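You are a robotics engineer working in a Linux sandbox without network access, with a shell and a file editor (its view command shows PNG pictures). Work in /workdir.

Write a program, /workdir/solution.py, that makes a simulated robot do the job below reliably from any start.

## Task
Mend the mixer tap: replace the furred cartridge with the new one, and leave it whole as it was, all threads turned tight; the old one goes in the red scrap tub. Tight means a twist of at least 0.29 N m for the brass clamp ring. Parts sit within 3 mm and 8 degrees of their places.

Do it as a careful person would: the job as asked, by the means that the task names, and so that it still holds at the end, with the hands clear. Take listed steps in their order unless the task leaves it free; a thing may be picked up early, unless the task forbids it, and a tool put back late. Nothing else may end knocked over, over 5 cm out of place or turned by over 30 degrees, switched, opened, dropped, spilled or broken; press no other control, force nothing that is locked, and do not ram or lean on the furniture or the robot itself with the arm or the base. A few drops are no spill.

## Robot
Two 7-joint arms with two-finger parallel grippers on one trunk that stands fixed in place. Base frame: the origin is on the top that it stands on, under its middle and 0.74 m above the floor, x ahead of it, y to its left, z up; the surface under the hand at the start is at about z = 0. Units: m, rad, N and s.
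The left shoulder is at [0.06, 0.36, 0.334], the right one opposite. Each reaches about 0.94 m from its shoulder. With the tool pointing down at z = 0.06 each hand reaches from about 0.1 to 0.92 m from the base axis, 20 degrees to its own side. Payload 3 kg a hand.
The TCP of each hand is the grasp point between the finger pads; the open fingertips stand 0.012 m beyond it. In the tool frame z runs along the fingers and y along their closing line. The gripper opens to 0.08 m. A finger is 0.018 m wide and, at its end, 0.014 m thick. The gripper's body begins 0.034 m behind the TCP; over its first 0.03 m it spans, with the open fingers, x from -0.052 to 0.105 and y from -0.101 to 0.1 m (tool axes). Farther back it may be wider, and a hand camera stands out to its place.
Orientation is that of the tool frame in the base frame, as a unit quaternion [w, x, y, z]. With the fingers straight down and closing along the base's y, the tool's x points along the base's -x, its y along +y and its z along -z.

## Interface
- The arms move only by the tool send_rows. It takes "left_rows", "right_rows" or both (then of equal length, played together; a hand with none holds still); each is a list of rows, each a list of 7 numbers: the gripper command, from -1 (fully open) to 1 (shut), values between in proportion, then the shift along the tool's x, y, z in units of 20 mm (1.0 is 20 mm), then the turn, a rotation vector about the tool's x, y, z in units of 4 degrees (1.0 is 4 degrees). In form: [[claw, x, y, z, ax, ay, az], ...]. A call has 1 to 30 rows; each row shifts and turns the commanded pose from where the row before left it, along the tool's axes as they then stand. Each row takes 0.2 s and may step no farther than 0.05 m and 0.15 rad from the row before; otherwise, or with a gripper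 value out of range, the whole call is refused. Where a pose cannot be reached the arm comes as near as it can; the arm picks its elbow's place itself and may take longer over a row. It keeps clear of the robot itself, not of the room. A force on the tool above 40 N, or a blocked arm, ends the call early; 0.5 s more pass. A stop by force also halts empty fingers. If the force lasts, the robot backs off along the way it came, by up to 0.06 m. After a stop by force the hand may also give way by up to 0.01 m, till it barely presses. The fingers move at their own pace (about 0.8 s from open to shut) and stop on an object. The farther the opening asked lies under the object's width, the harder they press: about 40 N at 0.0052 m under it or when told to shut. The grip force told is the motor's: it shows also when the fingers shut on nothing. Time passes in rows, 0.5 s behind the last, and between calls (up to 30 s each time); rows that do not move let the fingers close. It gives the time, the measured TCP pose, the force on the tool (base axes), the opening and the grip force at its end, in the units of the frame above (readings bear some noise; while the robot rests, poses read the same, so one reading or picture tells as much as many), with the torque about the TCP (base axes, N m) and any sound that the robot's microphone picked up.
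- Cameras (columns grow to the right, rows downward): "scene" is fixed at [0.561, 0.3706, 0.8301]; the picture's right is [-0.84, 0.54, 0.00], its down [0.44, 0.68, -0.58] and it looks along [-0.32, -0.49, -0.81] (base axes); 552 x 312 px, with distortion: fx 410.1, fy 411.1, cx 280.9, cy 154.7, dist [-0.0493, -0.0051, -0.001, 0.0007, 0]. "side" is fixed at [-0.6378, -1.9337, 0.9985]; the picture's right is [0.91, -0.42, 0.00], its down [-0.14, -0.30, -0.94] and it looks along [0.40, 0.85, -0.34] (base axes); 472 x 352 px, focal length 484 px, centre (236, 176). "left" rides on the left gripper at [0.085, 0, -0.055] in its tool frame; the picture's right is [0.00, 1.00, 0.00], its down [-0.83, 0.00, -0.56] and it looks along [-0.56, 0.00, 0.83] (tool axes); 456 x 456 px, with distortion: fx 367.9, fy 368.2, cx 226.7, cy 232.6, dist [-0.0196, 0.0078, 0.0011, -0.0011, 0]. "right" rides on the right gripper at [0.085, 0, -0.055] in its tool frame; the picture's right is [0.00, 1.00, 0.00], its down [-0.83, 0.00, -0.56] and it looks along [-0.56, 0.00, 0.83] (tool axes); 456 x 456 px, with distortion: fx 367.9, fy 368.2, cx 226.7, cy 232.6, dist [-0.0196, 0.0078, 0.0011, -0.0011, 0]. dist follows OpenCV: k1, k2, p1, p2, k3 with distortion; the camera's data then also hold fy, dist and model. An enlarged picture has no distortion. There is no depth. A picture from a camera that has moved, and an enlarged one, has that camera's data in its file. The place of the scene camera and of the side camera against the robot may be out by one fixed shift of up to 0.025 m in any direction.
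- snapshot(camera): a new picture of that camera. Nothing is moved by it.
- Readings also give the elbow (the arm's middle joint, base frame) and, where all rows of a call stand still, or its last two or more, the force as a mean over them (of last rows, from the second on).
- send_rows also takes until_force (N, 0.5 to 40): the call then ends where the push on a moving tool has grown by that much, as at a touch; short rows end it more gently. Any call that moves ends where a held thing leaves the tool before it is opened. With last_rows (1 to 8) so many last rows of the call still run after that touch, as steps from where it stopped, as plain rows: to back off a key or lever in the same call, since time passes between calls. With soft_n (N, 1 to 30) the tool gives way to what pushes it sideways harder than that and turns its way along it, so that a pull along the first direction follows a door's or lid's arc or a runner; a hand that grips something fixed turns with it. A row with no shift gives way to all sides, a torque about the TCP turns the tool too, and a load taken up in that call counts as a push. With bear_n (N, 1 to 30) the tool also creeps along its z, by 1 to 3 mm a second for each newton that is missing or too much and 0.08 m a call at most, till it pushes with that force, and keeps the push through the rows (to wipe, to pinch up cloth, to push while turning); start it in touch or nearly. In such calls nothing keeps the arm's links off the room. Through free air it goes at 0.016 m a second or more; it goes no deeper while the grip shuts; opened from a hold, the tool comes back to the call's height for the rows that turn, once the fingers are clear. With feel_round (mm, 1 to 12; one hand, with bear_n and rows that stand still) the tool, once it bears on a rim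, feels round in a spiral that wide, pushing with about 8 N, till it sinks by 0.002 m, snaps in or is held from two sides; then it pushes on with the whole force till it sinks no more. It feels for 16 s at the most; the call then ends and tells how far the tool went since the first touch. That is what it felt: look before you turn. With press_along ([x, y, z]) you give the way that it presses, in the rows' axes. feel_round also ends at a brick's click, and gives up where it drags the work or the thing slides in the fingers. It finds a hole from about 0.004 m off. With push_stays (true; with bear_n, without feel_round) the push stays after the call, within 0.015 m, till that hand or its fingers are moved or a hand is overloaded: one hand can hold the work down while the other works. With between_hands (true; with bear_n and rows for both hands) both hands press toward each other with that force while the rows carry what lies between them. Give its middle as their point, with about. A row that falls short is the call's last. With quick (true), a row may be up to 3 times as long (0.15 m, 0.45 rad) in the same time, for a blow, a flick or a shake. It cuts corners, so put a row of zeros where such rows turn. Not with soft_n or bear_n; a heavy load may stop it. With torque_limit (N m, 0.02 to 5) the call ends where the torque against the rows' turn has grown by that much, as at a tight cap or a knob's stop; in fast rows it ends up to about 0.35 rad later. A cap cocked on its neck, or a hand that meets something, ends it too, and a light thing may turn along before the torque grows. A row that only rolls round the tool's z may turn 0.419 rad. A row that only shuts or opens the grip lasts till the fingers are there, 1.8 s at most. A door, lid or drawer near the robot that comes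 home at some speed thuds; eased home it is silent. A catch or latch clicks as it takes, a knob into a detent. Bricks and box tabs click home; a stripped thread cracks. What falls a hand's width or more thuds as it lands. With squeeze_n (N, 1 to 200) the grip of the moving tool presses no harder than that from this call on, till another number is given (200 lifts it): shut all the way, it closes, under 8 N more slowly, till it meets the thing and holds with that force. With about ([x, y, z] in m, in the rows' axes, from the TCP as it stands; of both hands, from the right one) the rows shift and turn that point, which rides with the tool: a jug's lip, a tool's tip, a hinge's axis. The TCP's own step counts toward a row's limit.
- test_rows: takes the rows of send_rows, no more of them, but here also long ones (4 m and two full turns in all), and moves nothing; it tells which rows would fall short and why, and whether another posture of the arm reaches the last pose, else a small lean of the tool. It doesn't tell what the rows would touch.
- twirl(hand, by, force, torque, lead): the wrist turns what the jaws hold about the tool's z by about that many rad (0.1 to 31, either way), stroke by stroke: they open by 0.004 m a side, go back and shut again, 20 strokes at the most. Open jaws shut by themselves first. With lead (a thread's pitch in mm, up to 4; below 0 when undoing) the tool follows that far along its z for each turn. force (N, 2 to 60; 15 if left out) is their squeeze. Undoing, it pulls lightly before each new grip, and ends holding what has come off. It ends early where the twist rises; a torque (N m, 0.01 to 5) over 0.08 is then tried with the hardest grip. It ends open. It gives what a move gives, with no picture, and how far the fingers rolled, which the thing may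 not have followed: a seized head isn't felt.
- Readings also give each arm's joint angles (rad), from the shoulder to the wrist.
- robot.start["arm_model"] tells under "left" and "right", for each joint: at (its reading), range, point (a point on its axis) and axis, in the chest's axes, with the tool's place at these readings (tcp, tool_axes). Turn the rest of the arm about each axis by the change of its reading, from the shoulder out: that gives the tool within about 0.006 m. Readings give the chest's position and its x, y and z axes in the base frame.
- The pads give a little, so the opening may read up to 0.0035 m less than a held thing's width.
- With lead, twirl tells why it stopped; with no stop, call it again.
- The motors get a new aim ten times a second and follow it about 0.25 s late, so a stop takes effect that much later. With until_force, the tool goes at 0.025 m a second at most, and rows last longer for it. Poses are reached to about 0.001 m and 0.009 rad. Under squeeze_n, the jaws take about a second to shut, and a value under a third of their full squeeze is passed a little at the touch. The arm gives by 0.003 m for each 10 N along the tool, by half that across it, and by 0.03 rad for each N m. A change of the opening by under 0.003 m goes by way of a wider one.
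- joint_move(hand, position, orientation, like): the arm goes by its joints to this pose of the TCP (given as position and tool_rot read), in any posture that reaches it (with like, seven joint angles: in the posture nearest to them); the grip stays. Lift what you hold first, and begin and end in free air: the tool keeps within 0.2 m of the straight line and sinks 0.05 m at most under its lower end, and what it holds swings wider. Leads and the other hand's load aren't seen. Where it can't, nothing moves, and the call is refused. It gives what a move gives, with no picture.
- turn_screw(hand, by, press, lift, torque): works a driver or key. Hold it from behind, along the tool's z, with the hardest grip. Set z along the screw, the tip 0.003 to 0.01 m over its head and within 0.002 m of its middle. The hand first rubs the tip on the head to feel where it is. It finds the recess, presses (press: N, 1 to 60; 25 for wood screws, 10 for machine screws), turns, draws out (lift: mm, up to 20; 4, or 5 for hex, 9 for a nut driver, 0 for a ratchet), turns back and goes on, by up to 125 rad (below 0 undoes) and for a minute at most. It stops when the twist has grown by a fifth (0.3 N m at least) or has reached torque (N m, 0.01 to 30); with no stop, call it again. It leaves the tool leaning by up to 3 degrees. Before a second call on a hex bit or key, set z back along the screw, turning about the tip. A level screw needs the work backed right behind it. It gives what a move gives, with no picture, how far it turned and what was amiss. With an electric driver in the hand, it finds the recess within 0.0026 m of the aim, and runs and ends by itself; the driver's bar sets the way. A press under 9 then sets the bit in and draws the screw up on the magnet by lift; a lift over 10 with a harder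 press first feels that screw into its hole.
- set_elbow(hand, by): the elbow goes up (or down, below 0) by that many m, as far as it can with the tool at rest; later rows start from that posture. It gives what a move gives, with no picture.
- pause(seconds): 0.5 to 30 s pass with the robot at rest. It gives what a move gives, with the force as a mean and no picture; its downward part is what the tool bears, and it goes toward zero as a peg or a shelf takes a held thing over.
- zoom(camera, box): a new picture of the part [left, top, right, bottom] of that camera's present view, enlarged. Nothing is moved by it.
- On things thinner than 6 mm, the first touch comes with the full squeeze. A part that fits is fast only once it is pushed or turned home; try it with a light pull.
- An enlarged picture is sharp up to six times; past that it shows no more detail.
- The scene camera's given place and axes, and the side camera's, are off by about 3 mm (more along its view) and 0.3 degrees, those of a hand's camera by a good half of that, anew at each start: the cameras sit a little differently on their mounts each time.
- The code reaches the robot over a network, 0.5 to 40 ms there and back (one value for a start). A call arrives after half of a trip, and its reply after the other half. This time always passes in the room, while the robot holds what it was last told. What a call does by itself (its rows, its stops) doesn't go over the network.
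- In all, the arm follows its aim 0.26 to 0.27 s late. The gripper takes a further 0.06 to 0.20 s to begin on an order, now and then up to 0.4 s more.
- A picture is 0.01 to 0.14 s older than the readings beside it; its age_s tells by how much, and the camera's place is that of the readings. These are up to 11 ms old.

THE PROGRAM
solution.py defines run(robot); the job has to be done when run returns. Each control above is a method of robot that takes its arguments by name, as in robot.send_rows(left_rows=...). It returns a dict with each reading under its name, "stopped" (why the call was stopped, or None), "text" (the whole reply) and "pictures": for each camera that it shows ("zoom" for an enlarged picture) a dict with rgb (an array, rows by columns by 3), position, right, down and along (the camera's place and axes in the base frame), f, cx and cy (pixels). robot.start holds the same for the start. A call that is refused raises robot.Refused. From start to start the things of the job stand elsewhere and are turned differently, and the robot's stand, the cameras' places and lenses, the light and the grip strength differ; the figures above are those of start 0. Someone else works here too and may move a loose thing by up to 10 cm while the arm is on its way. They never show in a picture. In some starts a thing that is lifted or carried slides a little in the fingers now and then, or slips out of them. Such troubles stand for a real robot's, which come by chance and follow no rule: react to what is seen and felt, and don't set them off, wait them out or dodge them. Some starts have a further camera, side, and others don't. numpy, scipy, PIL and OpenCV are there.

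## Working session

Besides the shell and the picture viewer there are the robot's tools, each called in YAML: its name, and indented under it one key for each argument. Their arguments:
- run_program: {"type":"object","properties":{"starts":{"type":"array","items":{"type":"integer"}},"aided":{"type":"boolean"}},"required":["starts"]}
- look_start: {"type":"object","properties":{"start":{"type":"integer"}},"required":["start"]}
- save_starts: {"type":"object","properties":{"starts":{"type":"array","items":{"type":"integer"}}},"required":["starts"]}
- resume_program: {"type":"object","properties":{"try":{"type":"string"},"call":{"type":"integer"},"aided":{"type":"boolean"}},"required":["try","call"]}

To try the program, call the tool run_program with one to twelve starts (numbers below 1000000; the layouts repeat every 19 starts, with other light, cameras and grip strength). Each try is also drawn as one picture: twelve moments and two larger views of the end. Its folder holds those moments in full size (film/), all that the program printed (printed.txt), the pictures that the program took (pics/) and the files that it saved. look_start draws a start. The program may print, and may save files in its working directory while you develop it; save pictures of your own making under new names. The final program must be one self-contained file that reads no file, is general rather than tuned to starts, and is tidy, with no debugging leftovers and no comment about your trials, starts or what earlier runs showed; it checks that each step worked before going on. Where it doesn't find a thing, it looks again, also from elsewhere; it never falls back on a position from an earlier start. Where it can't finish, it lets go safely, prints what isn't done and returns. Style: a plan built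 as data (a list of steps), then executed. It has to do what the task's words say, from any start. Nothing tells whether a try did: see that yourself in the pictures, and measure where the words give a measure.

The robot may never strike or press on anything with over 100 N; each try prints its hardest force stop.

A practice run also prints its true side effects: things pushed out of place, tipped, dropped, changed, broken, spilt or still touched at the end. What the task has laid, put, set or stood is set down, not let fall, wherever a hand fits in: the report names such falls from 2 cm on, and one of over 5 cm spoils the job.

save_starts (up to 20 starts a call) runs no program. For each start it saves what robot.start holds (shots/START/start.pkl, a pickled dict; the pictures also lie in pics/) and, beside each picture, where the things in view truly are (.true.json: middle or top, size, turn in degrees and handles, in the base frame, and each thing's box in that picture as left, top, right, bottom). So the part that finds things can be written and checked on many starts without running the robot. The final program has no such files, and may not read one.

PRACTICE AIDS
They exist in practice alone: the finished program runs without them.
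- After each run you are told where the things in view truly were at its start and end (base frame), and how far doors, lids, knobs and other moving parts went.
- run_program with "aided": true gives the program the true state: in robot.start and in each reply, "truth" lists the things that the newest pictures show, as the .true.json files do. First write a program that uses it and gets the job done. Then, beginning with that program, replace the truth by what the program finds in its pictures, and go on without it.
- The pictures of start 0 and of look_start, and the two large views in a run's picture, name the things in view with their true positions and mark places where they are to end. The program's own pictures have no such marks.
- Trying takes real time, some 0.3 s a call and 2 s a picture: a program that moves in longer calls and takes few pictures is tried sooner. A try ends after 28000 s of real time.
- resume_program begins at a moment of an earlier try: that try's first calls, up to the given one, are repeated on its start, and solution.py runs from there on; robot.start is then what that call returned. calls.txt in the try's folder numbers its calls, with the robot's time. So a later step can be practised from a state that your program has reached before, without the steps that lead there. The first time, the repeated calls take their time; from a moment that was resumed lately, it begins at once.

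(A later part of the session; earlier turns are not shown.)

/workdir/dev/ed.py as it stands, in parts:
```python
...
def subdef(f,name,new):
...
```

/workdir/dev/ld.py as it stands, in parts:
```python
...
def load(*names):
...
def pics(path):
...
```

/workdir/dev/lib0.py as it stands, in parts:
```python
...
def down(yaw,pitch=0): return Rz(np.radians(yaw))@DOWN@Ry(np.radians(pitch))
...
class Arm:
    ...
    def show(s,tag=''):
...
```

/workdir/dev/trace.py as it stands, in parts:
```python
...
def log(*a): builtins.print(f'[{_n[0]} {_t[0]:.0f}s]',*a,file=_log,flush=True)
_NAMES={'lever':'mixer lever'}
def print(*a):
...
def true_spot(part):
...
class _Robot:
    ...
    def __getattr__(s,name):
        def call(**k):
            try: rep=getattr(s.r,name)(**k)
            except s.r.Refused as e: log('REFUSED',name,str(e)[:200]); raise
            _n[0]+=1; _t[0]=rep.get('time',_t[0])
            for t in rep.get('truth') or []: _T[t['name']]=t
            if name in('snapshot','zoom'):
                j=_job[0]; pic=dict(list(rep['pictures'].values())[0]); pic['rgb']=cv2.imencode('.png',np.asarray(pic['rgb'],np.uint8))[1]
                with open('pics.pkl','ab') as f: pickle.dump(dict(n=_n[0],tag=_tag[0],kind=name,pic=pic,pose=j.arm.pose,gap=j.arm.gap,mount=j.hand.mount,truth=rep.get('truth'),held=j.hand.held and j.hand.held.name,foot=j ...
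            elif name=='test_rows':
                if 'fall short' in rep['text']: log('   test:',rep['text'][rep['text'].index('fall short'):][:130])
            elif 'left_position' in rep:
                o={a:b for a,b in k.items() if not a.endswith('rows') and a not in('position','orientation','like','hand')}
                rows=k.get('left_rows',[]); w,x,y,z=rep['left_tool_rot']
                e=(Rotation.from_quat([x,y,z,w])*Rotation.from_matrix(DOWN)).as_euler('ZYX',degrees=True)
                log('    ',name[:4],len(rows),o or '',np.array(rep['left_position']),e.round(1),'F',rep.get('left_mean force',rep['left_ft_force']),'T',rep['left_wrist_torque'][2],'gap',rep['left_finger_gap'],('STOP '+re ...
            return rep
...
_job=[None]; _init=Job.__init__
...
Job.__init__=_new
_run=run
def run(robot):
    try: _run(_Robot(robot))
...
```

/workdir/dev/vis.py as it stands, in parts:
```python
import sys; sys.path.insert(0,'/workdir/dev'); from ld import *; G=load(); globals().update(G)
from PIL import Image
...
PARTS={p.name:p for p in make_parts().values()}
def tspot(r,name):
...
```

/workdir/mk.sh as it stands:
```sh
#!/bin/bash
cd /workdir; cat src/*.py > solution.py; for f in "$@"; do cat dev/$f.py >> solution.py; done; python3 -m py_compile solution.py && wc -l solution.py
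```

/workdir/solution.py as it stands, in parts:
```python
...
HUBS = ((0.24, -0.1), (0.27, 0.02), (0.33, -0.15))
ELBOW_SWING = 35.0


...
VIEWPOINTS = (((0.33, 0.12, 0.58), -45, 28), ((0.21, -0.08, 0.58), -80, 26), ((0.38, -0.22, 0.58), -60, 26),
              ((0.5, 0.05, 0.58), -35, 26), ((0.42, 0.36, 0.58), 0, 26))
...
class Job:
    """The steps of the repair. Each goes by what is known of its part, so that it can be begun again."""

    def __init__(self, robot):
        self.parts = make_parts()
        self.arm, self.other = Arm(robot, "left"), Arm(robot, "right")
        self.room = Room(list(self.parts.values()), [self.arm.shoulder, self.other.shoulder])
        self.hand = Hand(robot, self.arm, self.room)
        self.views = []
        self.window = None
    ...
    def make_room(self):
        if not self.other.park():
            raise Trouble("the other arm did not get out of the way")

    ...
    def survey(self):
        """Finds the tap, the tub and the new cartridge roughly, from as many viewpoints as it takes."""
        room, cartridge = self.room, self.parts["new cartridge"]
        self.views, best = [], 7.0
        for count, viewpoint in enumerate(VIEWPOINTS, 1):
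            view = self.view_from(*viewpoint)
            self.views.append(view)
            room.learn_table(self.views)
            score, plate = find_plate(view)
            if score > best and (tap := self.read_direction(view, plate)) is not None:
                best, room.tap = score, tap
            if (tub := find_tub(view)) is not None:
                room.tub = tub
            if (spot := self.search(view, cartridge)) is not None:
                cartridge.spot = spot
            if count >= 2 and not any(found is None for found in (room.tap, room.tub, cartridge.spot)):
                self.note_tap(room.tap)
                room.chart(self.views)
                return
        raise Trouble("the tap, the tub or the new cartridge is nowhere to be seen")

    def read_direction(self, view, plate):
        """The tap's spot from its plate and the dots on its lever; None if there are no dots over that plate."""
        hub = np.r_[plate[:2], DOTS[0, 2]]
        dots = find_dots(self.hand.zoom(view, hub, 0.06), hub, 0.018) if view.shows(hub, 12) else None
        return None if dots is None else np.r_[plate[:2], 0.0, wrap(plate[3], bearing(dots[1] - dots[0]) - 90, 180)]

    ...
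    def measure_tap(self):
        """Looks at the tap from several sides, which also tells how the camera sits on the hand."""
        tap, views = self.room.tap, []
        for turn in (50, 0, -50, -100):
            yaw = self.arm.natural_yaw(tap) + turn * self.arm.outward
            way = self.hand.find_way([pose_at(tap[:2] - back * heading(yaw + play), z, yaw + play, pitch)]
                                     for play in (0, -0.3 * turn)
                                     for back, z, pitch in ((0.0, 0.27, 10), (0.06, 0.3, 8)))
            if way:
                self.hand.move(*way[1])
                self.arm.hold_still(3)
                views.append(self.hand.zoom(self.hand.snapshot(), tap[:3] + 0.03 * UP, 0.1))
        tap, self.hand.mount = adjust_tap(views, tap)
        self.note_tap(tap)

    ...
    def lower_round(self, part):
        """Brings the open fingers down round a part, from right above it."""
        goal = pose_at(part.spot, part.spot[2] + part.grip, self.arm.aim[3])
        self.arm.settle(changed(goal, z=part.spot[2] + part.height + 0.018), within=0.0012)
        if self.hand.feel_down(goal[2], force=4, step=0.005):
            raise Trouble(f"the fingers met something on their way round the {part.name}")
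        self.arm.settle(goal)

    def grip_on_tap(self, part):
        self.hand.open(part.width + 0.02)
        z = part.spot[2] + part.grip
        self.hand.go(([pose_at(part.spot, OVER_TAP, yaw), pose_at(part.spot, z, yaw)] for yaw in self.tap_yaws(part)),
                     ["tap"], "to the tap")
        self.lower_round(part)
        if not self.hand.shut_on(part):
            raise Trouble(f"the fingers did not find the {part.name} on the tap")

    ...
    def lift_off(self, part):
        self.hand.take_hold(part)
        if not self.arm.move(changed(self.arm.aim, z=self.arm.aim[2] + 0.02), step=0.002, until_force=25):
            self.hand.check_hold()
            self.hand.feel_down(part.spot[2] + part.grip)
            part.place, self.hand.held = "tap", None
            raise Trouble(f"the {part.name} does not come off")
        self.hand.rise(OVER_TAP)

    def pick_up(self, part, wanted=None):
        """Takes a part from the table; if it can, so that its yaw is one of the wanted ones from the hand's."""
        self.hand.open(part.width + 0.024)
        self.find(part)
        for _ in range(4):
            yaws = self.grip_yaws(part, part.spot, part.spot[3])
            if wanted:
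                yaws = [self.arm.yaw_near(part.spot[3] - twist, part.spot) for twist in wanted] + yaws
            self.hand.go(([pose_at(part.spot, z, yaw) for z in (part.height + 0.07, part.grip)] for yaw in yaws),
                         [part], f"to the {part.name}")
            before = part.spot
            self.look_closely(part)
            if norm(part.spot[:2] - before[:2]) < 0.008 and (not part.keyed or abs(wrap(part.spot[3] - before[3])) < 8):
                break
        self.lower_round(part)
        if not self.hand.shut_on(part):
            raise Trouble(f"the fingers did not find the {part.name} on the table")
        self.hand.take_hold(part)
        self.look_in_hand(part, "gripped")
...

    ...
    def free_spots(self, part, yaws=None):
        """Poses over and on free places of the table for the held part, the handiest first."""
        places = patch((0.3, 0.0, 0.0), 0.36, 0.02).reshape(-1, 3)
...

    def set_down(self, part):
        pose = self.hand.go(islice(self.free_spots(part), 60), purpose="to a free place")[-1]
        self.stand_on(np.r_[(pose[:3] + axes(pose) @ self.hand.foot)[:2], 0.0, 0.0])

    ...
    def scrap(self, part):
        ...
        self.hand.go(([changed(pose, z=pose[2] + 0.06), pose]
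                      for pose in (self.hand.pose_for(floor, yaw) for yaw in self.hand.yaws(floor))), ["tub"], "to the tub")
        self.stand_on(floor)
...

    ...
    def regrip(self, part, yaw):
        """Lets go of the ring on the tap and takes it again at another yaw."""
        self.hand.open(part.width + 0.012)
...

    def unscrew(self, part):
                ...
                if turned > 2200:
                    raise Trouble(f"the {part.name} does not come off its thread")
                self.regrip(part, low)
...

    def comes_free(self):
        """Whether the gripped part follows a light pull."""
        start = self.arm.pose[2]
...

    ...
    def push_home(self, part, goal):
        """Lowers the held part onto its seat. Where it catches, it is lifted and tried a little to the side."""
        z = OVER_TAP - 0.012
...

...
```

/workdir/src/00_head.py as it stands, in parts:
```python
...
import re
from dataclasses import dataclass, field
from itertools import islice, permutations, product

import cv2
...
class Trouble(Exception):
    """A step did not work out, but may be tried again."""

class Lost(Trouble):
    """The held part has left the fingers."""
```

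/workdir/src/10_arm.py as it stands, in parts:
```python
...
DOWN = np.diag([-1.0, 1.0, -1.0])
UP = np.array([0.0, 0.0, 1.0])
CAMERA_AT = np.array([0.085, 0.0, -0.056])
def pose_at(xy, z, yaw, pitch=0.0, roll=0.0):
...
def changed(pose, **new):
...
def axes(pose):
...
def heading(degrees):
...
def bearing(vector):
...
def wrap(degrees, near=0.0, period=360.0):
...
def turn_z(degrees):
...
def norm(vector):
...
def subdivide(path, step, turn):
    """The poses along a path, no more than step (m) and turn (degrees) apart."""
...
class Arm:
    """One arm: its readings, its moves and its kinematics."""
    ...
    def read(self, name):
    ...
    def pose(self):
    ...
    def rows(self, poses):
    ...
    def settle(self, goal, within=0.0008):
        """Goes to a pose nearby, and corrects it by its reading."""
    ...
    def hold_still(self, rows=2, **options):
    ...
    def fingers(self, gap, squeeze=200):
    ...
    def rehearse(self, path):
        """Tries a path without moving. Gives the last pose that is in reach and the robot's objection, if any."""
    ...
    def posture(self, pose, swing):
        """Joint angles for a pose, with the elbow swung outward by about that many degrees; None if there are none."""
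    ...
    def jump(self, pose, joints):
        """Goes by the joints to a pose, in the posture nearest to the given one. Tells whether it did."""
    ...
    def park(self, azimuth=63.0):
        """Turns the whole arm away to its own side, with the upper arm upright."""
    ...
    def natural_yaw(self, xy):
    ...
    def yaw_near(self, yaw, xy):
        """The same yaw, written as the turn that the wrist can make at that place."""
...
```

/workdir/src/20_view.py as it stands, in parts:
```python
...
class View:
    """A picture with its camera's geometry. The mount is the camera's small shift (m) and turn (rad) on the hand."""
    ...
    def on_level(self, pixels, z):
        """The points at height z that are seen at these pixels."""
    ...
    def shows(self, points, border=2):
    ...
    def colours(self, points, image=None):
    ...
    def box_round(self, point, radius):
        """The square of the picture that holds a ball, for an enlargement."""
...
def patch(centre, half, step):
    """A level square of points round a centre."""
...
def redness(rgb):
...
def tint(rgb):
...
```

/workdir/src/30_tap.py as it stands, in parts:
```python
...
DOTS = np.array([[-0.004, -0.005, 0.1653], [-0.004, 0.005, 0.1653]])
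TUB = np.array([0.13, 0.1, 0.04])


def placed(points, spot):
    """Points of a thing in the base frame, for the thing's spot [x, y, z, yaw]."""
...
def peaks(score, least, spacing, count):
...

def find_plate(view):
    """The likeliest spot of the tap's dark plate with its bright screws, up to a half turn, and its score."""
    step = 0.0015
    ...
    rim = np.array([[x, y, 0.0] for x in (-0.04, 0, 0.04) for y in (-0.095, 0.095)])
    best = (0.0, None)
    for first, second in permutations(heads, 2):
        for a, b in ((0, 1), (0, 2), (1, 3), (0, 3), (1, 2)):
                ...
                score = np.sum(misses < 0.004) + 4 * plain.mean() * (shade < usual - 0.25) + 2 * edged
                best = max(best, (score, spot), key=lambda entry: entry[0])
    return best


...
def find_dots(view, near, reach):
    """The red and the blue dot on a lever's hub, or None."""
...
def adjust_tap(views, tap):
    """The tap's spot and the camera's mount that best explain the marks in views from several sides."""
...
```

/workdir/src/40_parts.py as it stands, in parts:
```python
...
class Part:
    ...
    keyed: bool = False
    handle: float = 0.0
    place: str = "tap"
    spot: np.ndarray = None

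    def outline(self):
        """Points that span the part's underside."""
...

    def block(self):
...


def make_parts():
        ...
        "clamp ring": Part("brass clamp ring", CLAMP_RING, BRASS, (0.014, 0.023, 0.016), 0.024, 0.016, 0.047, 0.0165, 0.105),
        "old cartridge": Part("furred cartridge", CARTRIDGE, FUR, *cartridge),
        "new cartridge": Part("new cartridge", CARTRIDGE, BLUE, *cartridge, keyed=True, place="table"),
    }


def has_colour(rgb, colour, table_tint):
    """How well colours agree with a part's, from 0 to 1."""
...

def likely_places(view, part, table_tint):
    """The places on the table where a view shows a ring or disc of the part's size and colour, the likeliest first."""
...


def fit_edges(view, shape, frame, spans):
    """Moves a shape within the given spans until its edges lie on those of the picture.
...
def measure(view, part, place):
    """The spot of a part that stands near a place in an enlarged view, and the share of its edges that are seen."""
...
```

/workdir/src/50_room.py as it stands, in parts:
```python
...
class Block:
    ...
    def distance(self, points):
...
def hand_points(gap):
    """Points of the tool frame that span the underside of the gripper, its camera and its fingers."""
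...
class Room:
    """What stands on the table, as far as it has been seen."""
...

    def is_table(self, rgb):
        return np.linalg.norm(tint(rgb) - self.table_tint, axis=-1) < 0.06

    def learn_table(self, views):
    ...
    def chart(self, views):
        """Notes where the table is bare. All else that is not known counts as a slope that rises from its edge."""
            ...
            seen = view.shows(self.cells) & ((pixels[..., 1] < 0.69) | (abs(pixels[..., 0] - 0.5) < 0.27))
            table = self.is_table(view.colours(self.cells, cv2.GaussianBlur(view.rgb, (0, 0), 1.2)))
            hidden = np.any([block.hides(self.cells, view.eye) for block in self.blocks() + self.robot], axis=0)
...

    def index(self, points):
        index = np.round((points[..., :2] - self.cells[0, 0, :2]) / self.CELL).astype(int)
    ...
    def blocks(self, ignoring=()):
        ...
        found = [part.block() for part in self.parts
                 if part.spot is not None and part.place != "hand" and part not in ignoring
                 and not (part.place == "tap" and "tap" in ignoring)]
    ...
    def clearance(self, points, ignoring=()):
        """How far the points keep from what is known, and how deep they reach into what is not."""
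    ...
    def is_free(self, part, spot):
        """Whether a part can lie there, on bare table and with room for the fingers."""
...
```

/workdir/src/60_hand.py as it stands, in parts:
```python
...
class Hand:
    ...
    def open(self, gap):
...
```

```bash
cd /workdir; cat > /tmp/a.py <<'E'
exec(open('dev/vis.py').read())
import time,collections
R=pickle.load(open('/tmp/R.pkl','rb'))
def in_hand(v,p,pose,foot,twist,free,shape=None):
    A=axes(pose); spans=np.array((0.004,0.006,8,8)); free=list(free)+[3]*bool(p.handle)
    def full(s):
        o=np.zeros(4); o[free]=s; return o
    def frame(s):
        s=full(s); T=A@Rotation.from_euler('y',s[2],degrees=True).as_matrix()
        return T@DOWN@turn_z(twist+s[3]), pose[:3]+T@foot+A@(s[0],0,s[1])
    s,q=fit_edges(v,shape or p.shape,frame,spans[free]); return full(s),q
D=collections.defaultdict(list)
for r in R:
    if r['tag'].startswith('hand') and r['held']:
        p=PARTS[r['held']]; v=View(r['pic'],r['mount']); t=tspot(r,p.name)
        if t is None: continue
        f=axes(r['pose']).T@(t[:3]-r['pose'][:3])
        for free in((1,),(0,1)):
            s,q=in_hand(v,p,r['pose'],r['foot'],r['twist'],free); e=1000*(s[:2]+r['foot'][[0,2]]-f[[0,2]])
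            D[p.name,free,r['tag']].append([*e,s[3],q])
for k in sorted(D): a=np.array(D[k]); print(k,len(a),'mean',a.mean(0),'sd',a.std(0),'minq',a[:,3].min().round(2))
E
python3 /tmp/a.py
```

```text
('brass clamp ring', (0, 1), 'hand gripped') 6 mean [-0.71 -0.06  0.    1.  ] sd [0.36 0.45 0.   0.  ] minq 1.0
('brass clamp ring', (0, 1), 'hand over table') 11 mean [-0.54  0.11  0.    0.99] sd [0.51 0.57 0.   0.  ] minq 0.99
('brass clamp ring', (0, 1), 'hand over tap') 7 mean [-0.67 -0.17  0.    0.99] sd [0.52 0.55 0.   0.01] minq 0.98
('brass clamp ring', (1,), 'hand gripped') 6 mean [-0.12 -0.43  0.    1.  ] sd [0.52 0.48 0.   0.  ] minq 1.0
('brass clamp ring', (1,), 'hand over table') 11 mean [0.05 0.09 0.   0.94] sd [0.5  1.17 0.   0.14] minq 0.52
('brass clamp ring', (1,), 'hand over tap') 7 mean [ 0.16 -0.7   0.    0.98] sd [0.76 0.64 0.   0.01] minq 0.95
('chrome dome', (0, 1), 'hand gripped') 5 mean [-0.58  0.44  0.    0.94] sd [0.27 0.52 0.   0.02] minq 0.92
('chrome dome', (0, 1), 'hand over table') 8 mean [ 0.85 -0.6   0.    0.83] sd [1.15 0.73 0.   0.05] minq 0.75
('chrome dome', (0, 1), 'hand over tap') 5 mean [ 0.46 -0.34  0.    0.87] sd [1.04 0.93 0.   0.03] minq 0.82
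('chrome dome', (1,), 'hand gripped') 5 mean [ 0.06 -0.01  0.    0.94] sd [0.52 0.34 0.   0.03] minq 0.9
('chrome dome', (1,), 'hand over table') 8 mean [-0.35  0.05  0.    0.8 ] sd [0.43 0.31 0.   0.06] minq 0.69
('chrome dome', (1,), 'hand over tap') 5 mean [-0.29  0.06  0.    0.88] sd [0.42 0.42 0.   0.03] minq 0.83
('furred cartridge', (0, 1), 'hand over table') 8 mean [-0.69  0.17  0.    0.88] sd [0.91 1.11 0.   0.04] minq 0.84
('furred cartridge', (1,), 'hand over table') 8 mean [-0.37 -0.34  0.    0.89] sd [0.43 0.94 0.   0.02] minq 0.85
('lever', (0, 1), 'hand gripped') 5 mean [ 0.23 -0.76  0.36  0.86] sd [0.85 0.49 0.69 0.05] minq 0.81
('lever', (0, 1), 'hand over table') 8 mean [ 0.56 -0.81  0.12  0.87] sd [0.53 0.47 1.11 0.04] minq 0.83
('lever', (0, 1), 'hand over tap') 4 mean [ 1.02 -0.83 -0.32  0.86] sd [0.23 0.33 0.45 0.01] minq 0.85
('lever', (1,), 'hand gripped') 5 mean [-0.33 -0.47  0.55  0.85] sd [0.31 0.41 1.22 0.05] minq 0.81
('lever', (1,), 'hand over table') 8 mean [-0.13 -0.37  0.88  0.86] sd [0.43 0.5  3.7  0.03] minq 0.81
('lever', (1,), 'hand over tap') 4 mean [-0.15 -0.25 -0.08  0.86] sd [0.37 0.4  0.46 0.01] minq 0.84
('new cartridge', (0, 1), 'hand gripped') 8 mean [-1.11  0.15  0.    0.91] sd [0.78 0.61 0.   0.02] minq 0.87
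('new cartridge', (0, 1), 'hand over table') 1 mean [ 0.94 -1.65  0.    0.86] sd [0. 0. 0. 0.] minq 0.86
('new cartridge', (0, 1), 'hand over tap') 6 mean [ 0.04 -0.76  0.    0.88] sd [0.5  1.25 0.   0.03] minq 0.82
('new cartridge', (1,), 'hand gripped') 8 mean [ 0.47 -1.23  0.    0.88] sd [0.72 0.79 0.   0.03] minq 0.85
('new cartridge', (1,), 'hand over table') 1 mean [ 0.14 -0.85  0.    0.85] sd [0. 0. 0. 0.] minq 0.85
('new cartridge', (1,), 'hand over tap') 6 mean [ 0.02 -0.53  0.    0.9 ] sd [0.85 0.42 0.   0.04] minq 0.83
('red stop ring', (0, 1), 'hand gripped') 5 mean [-0.24  0.14  0.    1.  ] sd [0.57 0.52 0.   0.  ] minq 1.0
('red stop ring', (0, 1), 'hand over table') 8 mean [-0.05  0.17  0.    0.99] sd [0.4  0.33 0.   0.01] minq 0.98
('red stop ring', (0, 1), 'hand over tap') 5 mean [-0.3  -0.07  0.    0.97] sd [0.65 0.9  0.   0.01] minq 0.95
('red stop ring', (1,), 'hand gripped') 5 mean [ 0.07 -0.06  0.    1.  ] sd [0.32 0.34 0.   0.  ] minq 1.0
('red stop ring', (1,), 'hand over table') 8 mean [-0.06  0.21  0.    0.99] sd [0.24 0.24 0.   0.01] minq 0.98
('red stop ring', (1,), 'hand over tap') 5 mean [-0.03 -0.2   0.    0.98] sd [0.31 0.71 0.   0.02] minq 0.95
```

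```bash
cd /workdir; cat > /tmp/e.py <<'E'
import sys; sys.path.insert(0,'dev'); from ed import *
sub('00_head','''class Lost(Trouble):
    """The held part has left the fingers."""
''','''class NoWay(Trouble):
    """None of the poses asked for is both clear and in reach."""


class Lost(Trouble):
    """A part is not where it was thought to be."""
''')
sub('00_head','from dataclasses import dataclass, field\n','from dataclasses import dataclass\nfrom functools import partial\n')
sub('30_tap','''def find_plate(view):
    """The likeliest spot of the tap's dark plate with its bright screws, up to a half turn, and its score."""''','''def find_plates(view):
    """The likely spots of the tap's dark plate with its bright screws, up to a half turn, as (score, spot)."""''')
sub('30_tap','    best = (0.0, None)\n','    found = []\n')
sub('30_tap','''                best = max(best, (score, spot), key=lambda entry: entry[0])
    return best
''','''                found.append((score, spot))
    distinct = []
    for score, spot in sorted(found, key=lambda entry: -entry[0]):
        if score > 5 and all(norm(spot[:2] - other[:2]) > 0.01 for _, other in distinct):
            distinct.append((score, spot))
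    return distinct[:4]
''')
subdef('40_parts','likely_places','''
def is_table(rgb, table_tint):
    return np.linalg.norm(tint(rgb) - table_tint, axis=-1) < 0.06


def likely_places(view, part, table_tint):
    """The places on the table where a view shows a ring or disc of the part's size and colour, the likeliest first."""
    step, (inner, outer, height) = 0.0015, part.face
    grid = patch(view.on_level(view.middle, height)[0], 1.1 * view.eye[2], step)
    rgb = view.colours(grid, cv2.GaussianBlur(view.rgb, (0, 0), 0.7))
    own, table = has_colour(rgb, part.colour, table_tint), np.float32(is_table(rgb, table_tint))
    radius = np.linalg.norm(patch((0, 0, 0), part.radius + 0.018, step), axis=-1)
    face, hole, outside = (zone / max(zone.sum(), 1) for zone in (
        (radius >= inner) & (radius <= outer), radius < inner - 0.004, radius > part.radius + 0.008))
    score = cv2.filter2D(own, -1, face - 0.5 * hole - outside) * (0.6 + 0.4 * cv2.filter2D(table, -1, outside))
    return [grid[tuple(index)] * (1, 1, 0) for index in peaks(score * view.shows(grid, 8), 0.33, 21, 8)]
''')
sub('40_parts','''    handle: float = 0.0
''','''    handle: float = 0.0
    stem: float = 0.0   # the width of the stem, by which it can be lifted out of a tight place
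''')
sub('40_parts','''FUR, *cartridge),''','''FUR, *cartridge, stem=0.009),''')
sub('40_parts','''*cartridge, keyed=True, place="table"),''','''*cartridge, keyed=True, stem=0.009, place="table"),''')
subdef('50_room','is_table','')
sub('50_room','self.is_table(view.colours(self.cells, cv2.GaussianBlur(view.rgb, (0, 0), 1.2)))','is_table(view.colours(self.cells, cv2.GaussianBlur(view.rgb, (0, 0), 1.2)), self.table_tint)')
E
python3 /tmp/e.py
cat >> src/40_parts.py <<'E'

def measure_in_hand(view, part, pose, foot, twist):
    """How far a held part has slid along the tool's x and z and turned about its z, and the share of its edges seen."""
    def frame(state):
        dx, dz, turn = np.r_[state, 0.0][:3]
        return axes(pose) @ DOWN @ turn_z(twist + turn), pose[:3] + axes(pose) @ (foot + (dx, 0.0, dz))

    state, seen = fit_edges(view, part.shape, frame, [0.006, 0.008] + [10] * bool(part.handle))
    return np.array([state[0], 0.0, state[1]]), np.r_[state, 0.0][2], seen


def measure_on_tap(view, part, seat):
    """How high over its seat a part is found on the tap's axis, and the share of its edges that are seen."""
    def frame(rise, state):
        return turn_z(seat[3]), seat[:3] + (state[0], state[1], rise + state[2])

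    fits = [(rise, *fit_edges(view, part.shape, partial(frame, rise), (0.0006, 0.0006, 0.007))) for rise in (0, 0.01, 0.02, 0.03)]
    rise, state, seen = max(fits, key=lambda fit: fit[2] - 2 * fit[0])
    return rise + state[2], seen

E
cat > src/60_hand.py <<'E'

# ---------------------------------------------------------------- moving and looking

OVER_TAP = 0.2
HUBS = ((0.24, -0.1), (0.27, 0.02), (0.33, -0.15))
ELBOW_SWING = 35.0


class Hand:
    """The working hand: it finds its way through the room, looks about and holds a part.

    The held part's foot is given in the tool frame; its twist is its yaw less the hand's.
    """

    def __init__(self, robot, arm, room):
        self.robot, self.arm, self.room = robot, arm, room
        self.mount = np.zeros(6)
        self.held = None
        self.foot = np.zeros(3)
        self.twist = 0.0
        self.opening = 0.08

    def points(self, poses):
        """Points that span the hand and its load, at each of these poses."""
        own = hand_points(self.opening)
        if self.held:
            own = np.r_[own, self.foot + self.held.outline() @ (DOWN @ turn_z(self.twist)).T]
        return np.array([pose[:3] + own @ axes(pose).T for pose in poses])

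    def pose_for(self, spot, yaw):
        """The pose at which the held part stands on a spot."""
        pose = pose_at(spot, spot[2], yaw)
        pose[:3] -= axes(pose) @ self.foot
        return pose

    def held_spot(self, pose):
        return np.r_[pose[:3] + axes(pose) @ self.foot, pose[3] + self.twist]

    def yaws(self, xy):
        """The yaws to try at a place, the easiest first."""
        natural = self.arm.natural_yaw(xy)
        return [natural + self.arm.outward * turn for turn in sorted(range(-150, 121, 10), key=lambda t: abs(t + 2))]

    def routes(self, goal):
        """Ways to a pose that clear the known obstacles: up, across (straight or by a hub) and down."""
        here = self.arm.aim
        for hub in (None, *HUBS):
            for z in sorted({max(here[2], goal[2], least) for least in (0.15, OVER_TAP, 0.26, 0.34)}):
                across = [changed(here, z=z), changed(goal, z=z)]
                if hub:
                    across[1:1] = [pose_at(hub, z, yaw) for yaw in (here[3], goal[3])]
                known, strange = self.room.clearance(self.points(subdivide(across, 0.015, 8)))
                if known > 0.011 and (strange == 0 or z >= 0.26):
                    yield across + [goal]
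                    break

    def find_way(self, choices, ignoring=()):
        """The first choice (a list of poses) that is clear and in reach, and the route to it; None if there is none.

        Choices that come near something unknown, or tightly past something known, are tried last.
        """
        doubtful = []

        def ranked():
            for choice in choices:
                known, strange = self.room.clearance(self.points(subdivide(choice, 0.02, 8)), ignoring)
                if known > 0.01 and strange == 0:
                    yield choice
                elif known > 0.002:
                    doubtful.append((strange + 5 * max(0.01 - known, 0), choice))
            yield from (choice for _, choice in sorted(doubtful, key=lambda entry: entry[0]))

        for choice in islice(ranked(), 60):
            play = [changed(choice[-1], yaw=choice[-1][3] + turn) for turn in (4, -4)]
            near = norm(choice[0][:2] - self.arm.aim[:2]) < 0.004 and abs(choice[0][3] - self.arm.aim[3]) < 6
            for route in [[choice[0]]] if near else self.routes(choice[0]):
                if not self.arm.rehearse(route + choice[1:] + play)[1]:
                    return choice, route
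        return None

    def go(self, choices, ignoring=(), purpose="there"):
        """Goes to the first pose of the first choice that can be carried out, and gives that choice."""
        choices = list(choices)
        self.mend_posture()
        for attempt in range(3):
            way = self.find_way(choices, ignoring)
            if way and self.follow(way[1]):
                return way[0]
            if (attempt and not way) or not (self.go_to_hub() or way):
                break
        raise NoWay(f"no way {purpose}")

    def go_to_hub(self):
        for hub in HUBS:
            way = self.find_way([[pose_at(hub, 0.32, self.arm.natural_yaw(hub))]])
            if way and self.follow(way[1]):
                self.mend_posture(tolerance=0.0)
                return True
        return False

    def mend_posture(self, tolerance=0.5):
        """Brings the elbow back to its place if it has wandered off."""
        if self.arm.aim[2] >= OVER_TAP + 0.06:
            joints = self.arm.posture(self.arm.aim, ELBOW_SWING)
            if joints is not None and abs(joints - self.arm.read("joint angles")).max() > tolerance:
                self.arm.jump(self.arm.aim, joints)

    def follow(self, path, **options):
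        """Goes along a path through free air. Tells whether all of it was in reach."""
        arrived = self.arm.move(*path, **options)
        self.check_hold()
        if self.arm.stopped:
            raise Trouble(self.arm.stopped)
        return arrived

    def move(self, *path, **options):
        if not self.follow(path, **options):
            raise Trouble("a pose was out of reach")

    def feel_down(self, z, force=3.0, step=0.001):
        """Goes straight down, till z or a touch. Tells whether it touched."""
        arrived = self.arm.move(changed(self.arm.aim, z=z), step=step, until_force=force)
        self.check_hold()
        return not arrived

    def bear(self, force):
        """Presses down for a moment, giving way to the sides."""
        self.arm.hold_still(7, bear_n=force, soft_n=1.5)
        self.arm.aim = self.arm.pose
        self.check_hold()

    def rise(self, z):
        if self.arm.aim[2] < z - 0.001:
            self.move(changed(self.arm.aim, z=min(z, self.arm.aim[2] + 0.012)), step=0.004)
            self.move(changed(self.arm.aim, z=z), step=0.015)

    def open(self, gap):
        self.held, self.opening = None, min(gap, 0.08)
        self.arm.fingers(self.opening)

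    def shut_on(self, width):
        """Shuts the fingers, and tells whether they stand as wide as they should."""
        self.arm.fingers(0.0)
        return -0.0036 < self.arm.gap - width < 0.003

    def take_hold(self, part, width):
        pose = self.arm.pose
        self.held, self.opening, part.place = part, width, "hand"
        self.foot = axes(pose).T @ (part.spot[:3] - pose[:3]) * (1, 0, 1)
        self.twist = wrap(part.spot[3] - pose[3])

    def check_hold(self):
        if self.held and self.arm.gap < self.opening - 0.005:
            part, self.held = self.held, None
            part.place, part.spot = "lost", self.held_spot(self.arm.pose) * (1, 1, 0, 1)
            raise Lost(f"the {part.name} has left the fingers")

    def look_at_load(self):
        """Notes how the held part has slid in the fingers. Tells whether it is still seen to hang straight."""
        view = self.snapshot()
        self.check_hold()
        shift, turn, seen = measure_in_hand(view, self.held, self.arm.pose, self.foot, self.twist)
        if seen > 0.7 and (norm(shift) > 0.002 or abs(turn) > 2.5):
            self.foot, self.twist = self.foot + shift, self.twist + turn
        return seen > 0.6

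    def snapshot(self):
        self.arm.hold_still()
        return View(self.robot.snapshot(camera=self.arm.side)["pictures"][self.arm.side], self.mount)

    def zoom(self, view, point, radius):
        reply = self.robot.zoom(camera=self.arm.side, box=view.box_round(point, radius))
        return View(reply["pictures"]["zoom"], self.mount)

    def look_down_on(self, xy, height, turn=0.0):
        """A picture of a place on the table, from about that height."""
        def poses():
            for back, yaw in product((0.05, 0.15), self.yaws(xy)[:9:2]):
                pose = pose_at(np.asarray(xy)[:2] - back * heading(yaw + turn), height, yaw + turn, 24 - 100 * back)
                yield [np.r_[pose[:3] - axes(pose) @ CAMERA_AT, pose[3:]]]

        self.go(poses(), purpose="to a viewpoint")
        return self.snapshot()

    def look_from(self, eye, yaw, pitch):
        pose = pose_at(eye, eye[2], yaw, pitch)
        pose[:3] -= axes(pose) @ CAMERA_AT
        joints = self.arm.posture(pose, ELBOW_SWING)
        if self.arm.aim[2] < 0.3:
            self.go_to_hub()
        if joints is None or self.arm.aim[2] < 0.3 or not self.arm.jump(pose, joints):
            self.go([[pose]], purpose="to a viewpoint")
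        return self.snapshot()

    def views(self, near=None):
        """Pictures of the table, one by one: of a given place first, then from all viewpoints that are in reach."""
        looks = [] if near is None else [partial(self.look_down_on, near, 0.36), partial(self.look_down_on, near, 0.42, -60)]
        for look in looks + [partial(self.look_from, *viewpoint) for viewpoint in VIEWPOINTS]:
            try:
                yield look()
            except NoWay:
                continue

E
python3 - <<'E'
import sys; sys.path.insert(0,'/workdir/dev'); from ed import *
sub('60_hand','''ELBOW_SWING = 35.0
''','''VIEWPOINTS = (((0.33, 0.12, 0.58), -45, 28), ((0.21, -0.08, 0.58), -80, 26), ((0.28, -0.16, 0.52), -70, 24),
              ((0.5, 0.05, 0.56), -35, 26), ((0.42, 0.36, 0.58), 0, 26))
ELBOW_SWING = 35.0
''')
E
cat > src/70_job.py <<'E'

# ---------------------------------------------------------------- the job

PITCH = 0.0015
THREAD_RISE = 0.005
TIGHT = (0.38, 0.36, 0.34, 0.32, 0.3)
SEARCH = [((0, 0), 0), ((0, 0), 4), ((0, 0), -4)] + [(0.0016 * heading(a), 0) for a in (0, 180, 60, 240, 120, 300)]


class Job:
    """The steps of the repair. Each goes by what is known of its part, so that it can be begun again."""

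    def __init__(self, robot):
        self.parts = make_parts()
        self.arm, self.other = Arm(robot, "left"), Arm(robot, "right")
        self.room = Room(list(self.parts.values()), [self.arm.shoulder, self.other.shoulder])
        self.hand = Hand(robot, self.arm, self.room)
        self.window = None
        self.lever_yaw = None

    # ------------------------------------------------------------ looking

    def make_room(self):
        if not self.other.park():
            raise Trouble("the other arm did not get out of the way")

    def survey(self):
        """Finds the tap, the tub and the new cartridge roughly, from as many viewpoints as it takes."""
        room, cartridge, views, best = self.room, self.parts["new cartridge"], [], 0.0
        for view in self.hand.views():
            views.append(view)
            room.learn_table(views)
            for score, plate in find_plates(view):
                if score > best and (tap := self.read_direction(view, plate)) is not None:
                    best, room.tap = score, tap
            if (tub := find_tub(view)) is not None:
                room.tub = tub
            if places := likely_places(view, cartridge, room.table_tint):
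                cartridge.spot = np.r_[places[0], 0.0]
            if len(views) >= 2 and not any(found is None for found in (room.tap, room.tub, cartridge.spot)):
                self.note_tap(room.tap)
                room.chart(views)
                return
        raise Trouble("the tap, the tub or the new cartridge is nowhere to be seen")

    def read_direction(self, view, plate):
        """The tap's spot from its plate and the dots on its lever; None if there are no dots over that plate."""
        hub = np.r_[plate[:2], DOTS[0, 2]]
        dots = find_dots(self.hand.zoom(view, hub, 0.06), hub, 0.018) if view.shows(hub, 12) else None
        return None if dots is None else np.r_[plate[:2], 0.0, wrap(plate[3], bearing(dots[1] - dots[0]) - 90, 180)]

    def note_tap(self, tap):
        self.room.tap = tap
        for part in self.parts.values():
            if part.place == "tap":
                part.spot = self.seat_of(part)

    def seat_of(self, part):
        return self.room.tap + (0, 0, part.seat, 0)

    def measure_tap(self):
        """Looks at the tap from several sides, which also tells how the camera sits on the hand."""
        tap, views = self.room.tap, []
        for turn in (50, 0, -50, -100):
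            yaw = self.arm.natural_yaw(tap) + turn * self.arm.outward
            way = self.hand.find_way([pose_at(tap[:2] - back * heading(yaw + play), z, yaw + play, pitch)]
                                     for play in (0, -0.3 * turn)
                                     for back, z, pitch in ((0.0, 0.27, 10), (0.06, 0.3, 8)))
            if way and self.hand.follow(way[1]):
                views.append(self.hand.zoom(self.hand.snapshot(), tap[:3] + 0.03 * UP, 0.1))
        tap, self.hand.mount = adjust_tap(views, tap)
        self.note_tap(tap)

    def sees(self, view, part):
        """Whether a view shows a part standing on the table. If so, its spot is noted."""
        places = [place for place in likely_places(view, part, self.room.table_tint)
                  if self.room.clearance(place[None], [part])[0] > 0]
        for place in sorted(places[:4], key=lambda place: norm(place[:2] - part.spot[:2])):
            close = self.hand.zoom(view, place + part.height / 2 * UP, 0.045 + part.handle / 5)
            spot, seen = measure(close, part, place)
            if seen > 0.8:
                part.place, part.spot = "table", spot
                return True
        return False

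    def sees_on_tap(self, part):
        """Whether a part is seen on the tap, from right above it. If so, its height is noted."""
        seat = self.seat_of(part)
        close = self.hand.zoom(self.hand.snapshot(), seat[:3] + (part.height / 2 + 0.01) * UP, 0.05)
        rise, seen = measure_on_tap(close, part, seat)
        if seen > 0.55:
            part.place, part.spot = "tap", seat + (0, 0, max(rise, 0.0), 0)
        return seen > 0.55

    def find(self, part):
        if part.place == "lost" and norm(part.spot[:2] - self.room.tap[:2]) < 0.03:
            self.hand.go(([pose_at(self.room.tap, OVER_TAP + 0.01, yaw)] for yaw in self.tap_yaws(part)), ["tap"], "to the tap")
            if self.sees_on_tap(part):
                return
        if not any(self.sees(view, part) for view in self.hand.views(part.spot)):
            raise Trouble(f"the {part.name} is nowhere to be seen")

    def find_tub(self):
        for view in self.hand.views(self.room.tub):
            if (tub := find_tub(view)) is not None:
                self.room.tub = tub
                return
        raise Trouble("the tub is nowhere to be seen")

    # ------------------------------------------------------------ taking hold

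    def grip_yaws(self, part, spot):
        """The yaws at which the fingers can take a part on a spot."""
        yaws = self.hand.yaws(spot)
        if part.handle:
            yaws = [yaw for yaw in yaws if abs(wrap(yaw - spot[3], 0, 180)) <= 35]
            yaws.sort(key=lambda yaw: abs(yaw - self.arm.natural_yaw(spot)) + 2 * abs(wrap(yaw - spot[3], 0, 180)))
        return yaws

    def tap_yaws(self, part):
        """The yaws at which the hand can work on a part at the tap, the surest first."""
        yaws = self.grip_yaws(part, self.room.tap)
        if part.handle:
            return yaws if self.lever_yaw is None else [self.lever_yaw]
        if self.window is None:
            return yaws
        return sorted((yaw for yaw in yaws if self.window[0] <= yaw <= self.window[1]),
                      key=lambda yaw: abs(yaw - np.mean(self.stroke_ends())))

    def close_on(self, part, grip, width):
        """Brings the open fingers down round a part, from right above it, and shuts them."""
        goal = pose_at(part.spot, part.spot[2] + grip, self.arm.aim[3])
        self.arm.settle(changed(goal, z=part.spot[2] + part.height + 0.018), within=0.0012)
        if self.hand.feel_down(goal[2], force=4, step=0.005):
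            raise Trouble(f"the fingers met something on their way round the {part.name}")
        self.arm.settle(goal)
        if not self.hand.shut_on(width):
            raise Trouble(f"the fingers did not find the {part.name}")

    def grip_on_tap(self, part):
        self.hand.open(part.width + 0.02)
        self.hand.go(([pose_at(part.spot, z, yaw) for z in (OVER_TAP, part.spot[2] + part.grip)]
                      for yaw in self.tap_yaws(part)), ["tap"], "to the tap")
        self.close_on(part, part.grip, part.width)
        if part.handle:
            self.lever_yaw = self.arm.aim[3]

    def lift_off(self, part):
        self.hand.take_hold(part, part.width)
        if not self.arm.move(changed(self.arm.aim, z=self.arm.aim[2] + 0.02), step=0.002, until_force=25):
            self.hand.check_hold()
            self.hand.feel_down(part.spot[2] + part.grip)
            part.place, self.hand.held = "tap", None
            raise Trouble(f"the {part.name} does not come off")
        self.hand.rise(OVER_TAP)

    def ways_to_grip(self, part, twists):
        """Poses over and round a part on the table: those that give a wanted twist first, those at its stem last."""
        spot = part.spot
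        grips = [(part.grip, self.arm.yaw_near(spot[3] - twist, spot)) for twist in twists]
        grips += [(part.grip, yaw) for yaw in self.grip_yaws(part, spot)]
        grips += [(part.height, yaw) for yaw in self.hand.yaws(spot) if part.stem and abs(wrap(yaw - spot[3], 0, 90)) < 21]
        return [[pose_at(spot, spot[2] + z, yaw) for z in (part.height + 0.07, grip)] for grip, yaw in grips]

    def pick_up(self, part, twists=()):
        self.hand.open(part.width + 0.024)
        for _ in range(5):
            before = part.spot
            grip = self.hand.go(self.ways_to_grip(part, twists), [part], f"to the {part.name}")[-1][2] - before[2]
            if not self.sees(self.hand.snapshot(), part):
                self.find(part)
            elif norm(part.spot[:2] - before[:2]) < 0.008 and (not part.keyed or abs(wrap(part.spot[3] - before[3])) < 5):
                width = part.width if np.isclose(grip, part.grip) else part.stem
                self.close_on(part, grip, width)
                self.hand.take_hold(part, width)
                self.hand.rise(grip + 0.05)
                return
        raise Trouble(f"the {part.name} does not stay in one place")

    def fetch(self, part, twists=()):
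        """Gets a part into the hand from wherever it is."""
        if part.place == "lost":
            self.find(part)
        if part.place == "tap":
            self.grip_on_tap(part)
            self.lift_off(part)
        if part.place == "table":
            self.pick_up(part, twists)

    # ------------------------------------------------------------ setting down

    def lower_onto(self, z):
        """Lowers the held part till it stands. Tells whether that is at the given height."""
        self.hand.look_at_load()
        goal = z + self.hand.foot[2]
        if not (self.hand.feel_down(goal + 0.006, step=0.005) or self.hand.feel_down(goal - 0.008)):
            raise Trouble(f"nothing bears the {self.hand.held.name}")
        return self.arm.pose[2] < goal + 0.007

    def let_go(self, place, z):
        part = self.hand.held
        part.place, part.spot = place, self.hand.held_spot(self.arm.pose)
        part.spot[2] = z
        self.hand.open(self.hand.opening + 0.018)
        self.hand.rise(OVER_TAP if place == "tap" else z + part.height + 0.05)

    def free_spots(self, part, turn):
        """Poses over and on free places of the table for the held part, the handiest first."""
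        places = patch((0.3, 0.0, 0.0), 0.36, 0.02).reshape(-1, 3)
        places = places[self.room.bare[self.room.index(places)]]
        reach, other_reach = (np.linalg.norm(places[:, :2] - arm.shoulder[:2], axis=1) for arm in (self.arm, self.other))
        awkward = sum(np.maximum(excess, 0) for excess in (0.4 - reach, reach - 0.62, 0.2 - places[:, 0], 0.3 - other_reach))
        crowded = sum(np.maximum(0.15 - other.block().distance(places), 0) for other in self.room.parts
                      if other.place == "table" and other.height > 0.05)
        cost = np.linalg.norm(places[:, :2] - self.room.tap[:2], axis=1) + 3 * awkward + 3 * crowded
        for place in places[np.argsort(cost)]:
            for yaw in self.arm.natural_yaw(place) + turn + np.array([-10, -30, 10, -50, 30]) * self.arm.outward:
                pose = self.hand.pose_for(place, yaw)
                if self.room.is_free(part, self.hand.held_spot(pose)) and self.room.clearance(self.hand.points([pose]))[0] > 0.012:
                    yield [changed(pose, z=pose[2] + 0.06), pose]
                    break

    def set_down(self, part, turn=0.0):
        place = self.hand.go(islice(self.free_spots(part, turn), 60), purpose="to a free place")[-1]
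        if not self.lower_onto(0.0):
            self.room.avoid(place)
            raise Trouble(f"something lies where the {part.name} was to go")
        self.let_go("table", 0.0)

    # ------------------------------------------------------------ taking apart

    def take_off(self, part):
        if part.place == "lost":
            self.find(part)
        if part.place != "table":
            self.fetch(part)
            self.set_down(part)

    def find_window(self):
        """Finds the yaws between which the hand can turn at the tap, both where it is and above."""
        here = self.arm.aim
        ends = [[self.arm.rehearse([changed(here, z=z), changed(here, z=z, yaw=here[3] + turn)])[0][3]
                 for z in (here[2], OVER_TAP)] for turn in (-140, 140)]
        self.window = (min(max(ends[0]) + 6, here[3]), max(min(ends[1]) - 6, here[3]))

    def stroke_ends(self):
        middle = np.clip(self.arm.natural_yaw(self.room.tap), self.window[0] + 75, self.window[1] - 75)
        return max(self.window[0], middle - 75), min(self.window[1], middle + 75)

    def regrip(self, part, yaw):
        """Lets go of the ring on the tap and takes it again at another yaw."""
        self.hand.open(part.width + 0.012)
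        self.hand.move(changed(self.arm.aim, yaw=yaw), turn=20)
        self.arm.settle(pose_at(part.spot, part.spot[2] + part.grip, yaw))
        if not self.hand.shut_on(part.width):
            raise Trouble(f"the fingers did not find the {part.name}")

    def stroke(self, part, start, end, **options):
        """Turns the ring from one yaw toward another. Tells whether it got there."""
        self.regrip(part, start)
        arrived = self.arm.move(changed(self.arm.aim, yaw=end), turn=11, **options)
        part.spot[2] = np.clip(part.spot[2] + PITCH * (self.arm.aim[3] - start) / 360, part.seat, part.seat + THREAD_RISE)
        return arrived

    def comes_free(self):
        """Whether the gripped part follows a light pull."""
        start = self.arm.pose[2]
        self.arm.move(changed(self.arm.aim, z=self.arm.aim[2] + 0.005), step=0.001, until_force=8)
        return self.arm.pose[2] > start + 0.003

    def unscrew(self, part):
        if part.place == "lost":
            self.find(part)
        if part.place == "tap":
            self.grip_on_tap(part)
            self.find_window()
            low, high = self.stroke_ends()
            for _ in range(int(2200 / max(high - low, 30))):
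                self.stroke(part, low, high)
                if part.spot[2] > part.seat + THREAD_RISE / 2 and self.comes_free():
                    part.spot[2] = self.arm.pose[2] - part.grip
                    self.lift_off(part)
                    break
            else:
                raise Trouble(f"the {part.name} does not come off its thread")
        self.take_off(part)

    def over_tub(self):
        """Whether the tub's floor is seen under the held part."""
        spot = np.r_[self.arm.pose[:2], TUB_FLOOR, self.arm.aim[3]]
        points = placed([(-0.03, 0, 0), (-0.015, 0.026, 0), (-0.015, -0.026, 0)], spot)
        return bool(np.all(redness(self.hand.snapshot().colours(points)) > 0.25))

    def scrap(self, part):
        self.fetch(part)
        if part.place == "hand":
            self.find_tub()
            floor = np.r_[self.room.tub[:2], TUB_FLOOR]
            self.hand.go(([changed(pose, z=pose[2] + 0.06), pose]
                          for pose in (self.hand.pose_for(floor, yaw) for yaw in self.hand.yaws(floor))), ["tub"], "to the tub")
            if not (self.over_tub() and self.lower_onto(TUB_FLOOR) and self.over_tub()):
                raise Trouble("the tub is no longer in its place")
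            self.let_go("tub", TUB_FLOOR)

    # ------------------------------------------------------------ putting together

    def fit(self, part):
        seat = self.seat_of(part) + (0, 0, THREAD_RISE * (part is self.parts["clamp ring"]), 0)
        twists = [seat[3] - yaw for yaw in self.tap_yaws(part)] if part.keyed else []
        self.fetch(part, twists)
        if not (self.bring_over_tap(part, seat) and self.hand.look_at_load() and self.push_home(part, seat)):
            self.hand.rise(OVER_TAP)
            self.set_down(part, min((wrap(twist - self.hand.twist) / 2 for twist in twists[:5]), key=abs, default=0.0))
            raise Trouble(f"the {part.name} has to be taken anew")
        self.let_go("tap", seat[2])
        self.check_seat(part, seat)

    def bring_over_tap(self, part, seat):
        """Tells whether the part could be brought over its seat in the way that it is held."""
        if self.hand.opening == part.stem:
            return False
        yaws = [self.arm.yaw_near(seat[3] - self.hand.twist, seat)] if part.keyed else self.tap_yaws(part)
        try:
            self.hand.go(([changed(pose, z=OVER_TAP), pose] for pose in (self.hand.pose_for(seat, yaw) for yaw in yaws)),
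                         ["tap"], "to the tap")
        except NoWay:
            return False
        return True

    def push_home(self, part, seat):
        """Lowers the held part onto its seat. Where it catches, it is lifted and tried a little to the side."""
        z = OVER_TAP - 0.012
        for shift, turn in SEARCH:
            yaw = wrap(seat[3] - self.hand.twist + turn, self.arm.aim[3]) if part.keyed else self.arm.aim[3]
            goal = self.hand.pose_for(seat + (*shift, 0, 0), yaw)
            self.arm.settle(changed(goal, z=z), within=0.0006)
            while True:
                self.hand.feel_down(goal[2] - 0.004, step=0.0015)
                caught = self.arm.pose[2]
                self.hand.bear(14.0 if part.snaps and caught < goal[2] + 0.012 else 5.0)
                if self.arm.pose[2] < goal[2] + 0.0025:
                    return True
                if self.arm.pose[2] > caught - 0.001:
                    break
            z = self.arm.pose[2] + 0.003
            self.hand.move(changed(self.arm.aim, z=z))
            self.hand.look_at_load()
        return False

    def check_seat(self, part, seat):
        if not self.sees_on_tap(part):
            part.place = "lost"
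            raise Lost(f"the {part.name} is not seen on the tap")
        if part.spot[2] > seat[2] + 0.003:
            raise Trouble(f"the {part.name} sits too high")
        part.spot = seat

    def tighten(self, part):
        self.grip_on_tap(part)
        low, high = self.stroke_ends()
        goals = list(TIGHT)
        for _ in range(int(2600 / max(high - low, 30))):
            if self.stroke(part, high, low, torque_limit=0.2):
                continue
            twist = self.twist_on(part, goals[0])
            if twist >= goals[0]:
                print(f"  tightened to {twist:.2f} N m")
                self.hand.open(part.width + 0.014)
                self.hand.rise(OVER_TAP)
                self.check_seat(part, self.seat_of(part))
                return
            goals = goals[twist > 0.2:] or goals
        raise Trouble(f"the {part.name} does not get tight")

    def twist_on(self, part, goal):
        """Turns the ring on in small steps till it bears a twist. Gives the highest steady twist that was felt."""
        low, high = self.stroke_ends()
        self.regrip(part, high)
        felt, best = [], 0.0
        for yaw in np.arange(high, max(low, high - 66), -1.5)[1:]:
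            self.hand.move(changed(self.arm.aim, yaw=yaw))
            felt.append(self.arm.read("wrist_torque")[2])
            if np.mean(felt[-2:]) > goal:
                best = max(best, self.steady_twist())
            if best >= goal or (len(felt) > 20 and np.mean(felt) < 0.05):
                break
        return max(best, min(goal - 0.01, np.percentile(felt, 75)))

    def steady_twist(self):
        readings = []
        while len(readings) < 4 or (len(readings) < 10 and np.mean(readings) > 0.25):
            self.arm.hold_still(1)
            readings.append(self.arm.read("wrist_torque")[2])
        return np.mean(readings)

    # ------------------------------------------------------------ getting clear

    def back_off(self):
        """Gets the hand up into free air after trouble, with what it holds."""
        if not self.hand.held:
            self.hand.open(max(self.hand.opening, self.arm.gap + 0.012))
        self.arm.move(changed(self.arm.aim, z=max(self.arm.aim[2], OVER_TAP)), step=0.005, until_force=20)

    def clear_hands(self):
        if self.hand.held:
            self.set_down(self.hand.held)
        self.back_off()
        self.hand.open(0.08)
        self.arm.move(changed(self.arm.aim, z=max(self.arm.aim[2], 0.28)))

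E
cat > src/90_plan.py <<'E'

# ---------------------------------------------------------------- the plan

PLAN = [
    ("move the other arm out of the way", Job.make_room, None),
    ("find the tap, the tub and the new cartridge", Job.survey, None),
    ("measure the tap", Job.measure_tap, None),
    ("take off the lever", Job.take_off, "lever"),
    ("take off the chrome dome", Job.take_off, "dome"),
    ("take off the red stop ring", Job.take_off, "stop ring"),
    ("unscrew the brass clamp ring", Job.unscrew, "clamp ring"),
    ("put the furred cartridge in the scrap tub", Job.scrap, "old cartridge"),
    ("look at the new cartridge", Job.find, "new cartridge"),
    ("fit the new cartridge", Job.fit, "new cartridge"),
    ("set the brass clamp ring on its thread", Job.fit, "clamp ring"),
    ("tighten the brass clamp ring", Job.tighten, "clamp ring"),
    ("fit the red stop ring", Job.fit, "stop ring"),
    ("fit the chrome dome", Job.fit, "dome"),
    ("fit the lever", Job.fit, "lever"),
    ("take the hand away", Job.clear_hands, None),
]
ATTEMPTS = 6


def carry_out(job, action, part=None):
    """Does one step, trying again after trouble. Tells whether it worked."""
    for attempt in range(ATTEMPTS):
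        try:
            if attempt:
                job.back_off()
            action(job, job.parts[part]) if part else action(job)
            return True
        except (Trouble, job.hand.robot.Refused) as trouble:
            print(f"  {trouble}")
    return False


def run(robot):
    job = Job(robot)
    for number, (name, action, part) in enumerate(PLAN):
        print(name)
        if not carry_out(job, action, part):
            carry_out(job, Job.clear_hands)
            print("Not done: " + "; ".join(step[0] for step in PLAN[number:]))
            return
    print("The tap is mended.")
E
python3 - <<'E'
import sys; sys.path.insert(0,'/workdir/dev'); from ed import *
sub('30_tap','TUB = np.array([0.13, 0.1, 0.04])\n','TUB = np.array([0.13, 0.1, 0.04])\nTUB_FLOOR = 0.004\n')
sub('50_room','''    def index(self, points):''','''    def avoid(self, place):
        self.bare &= np.linalg.norm(self.cells[..., :2] - place[:2], axis=-1) > 0.05

    def index(self, points):''')
sub('50_room','part.place != "hand" and','part.place not in ("hand", "lost") and')
s=open('/workdir/dev/trace.py').read()
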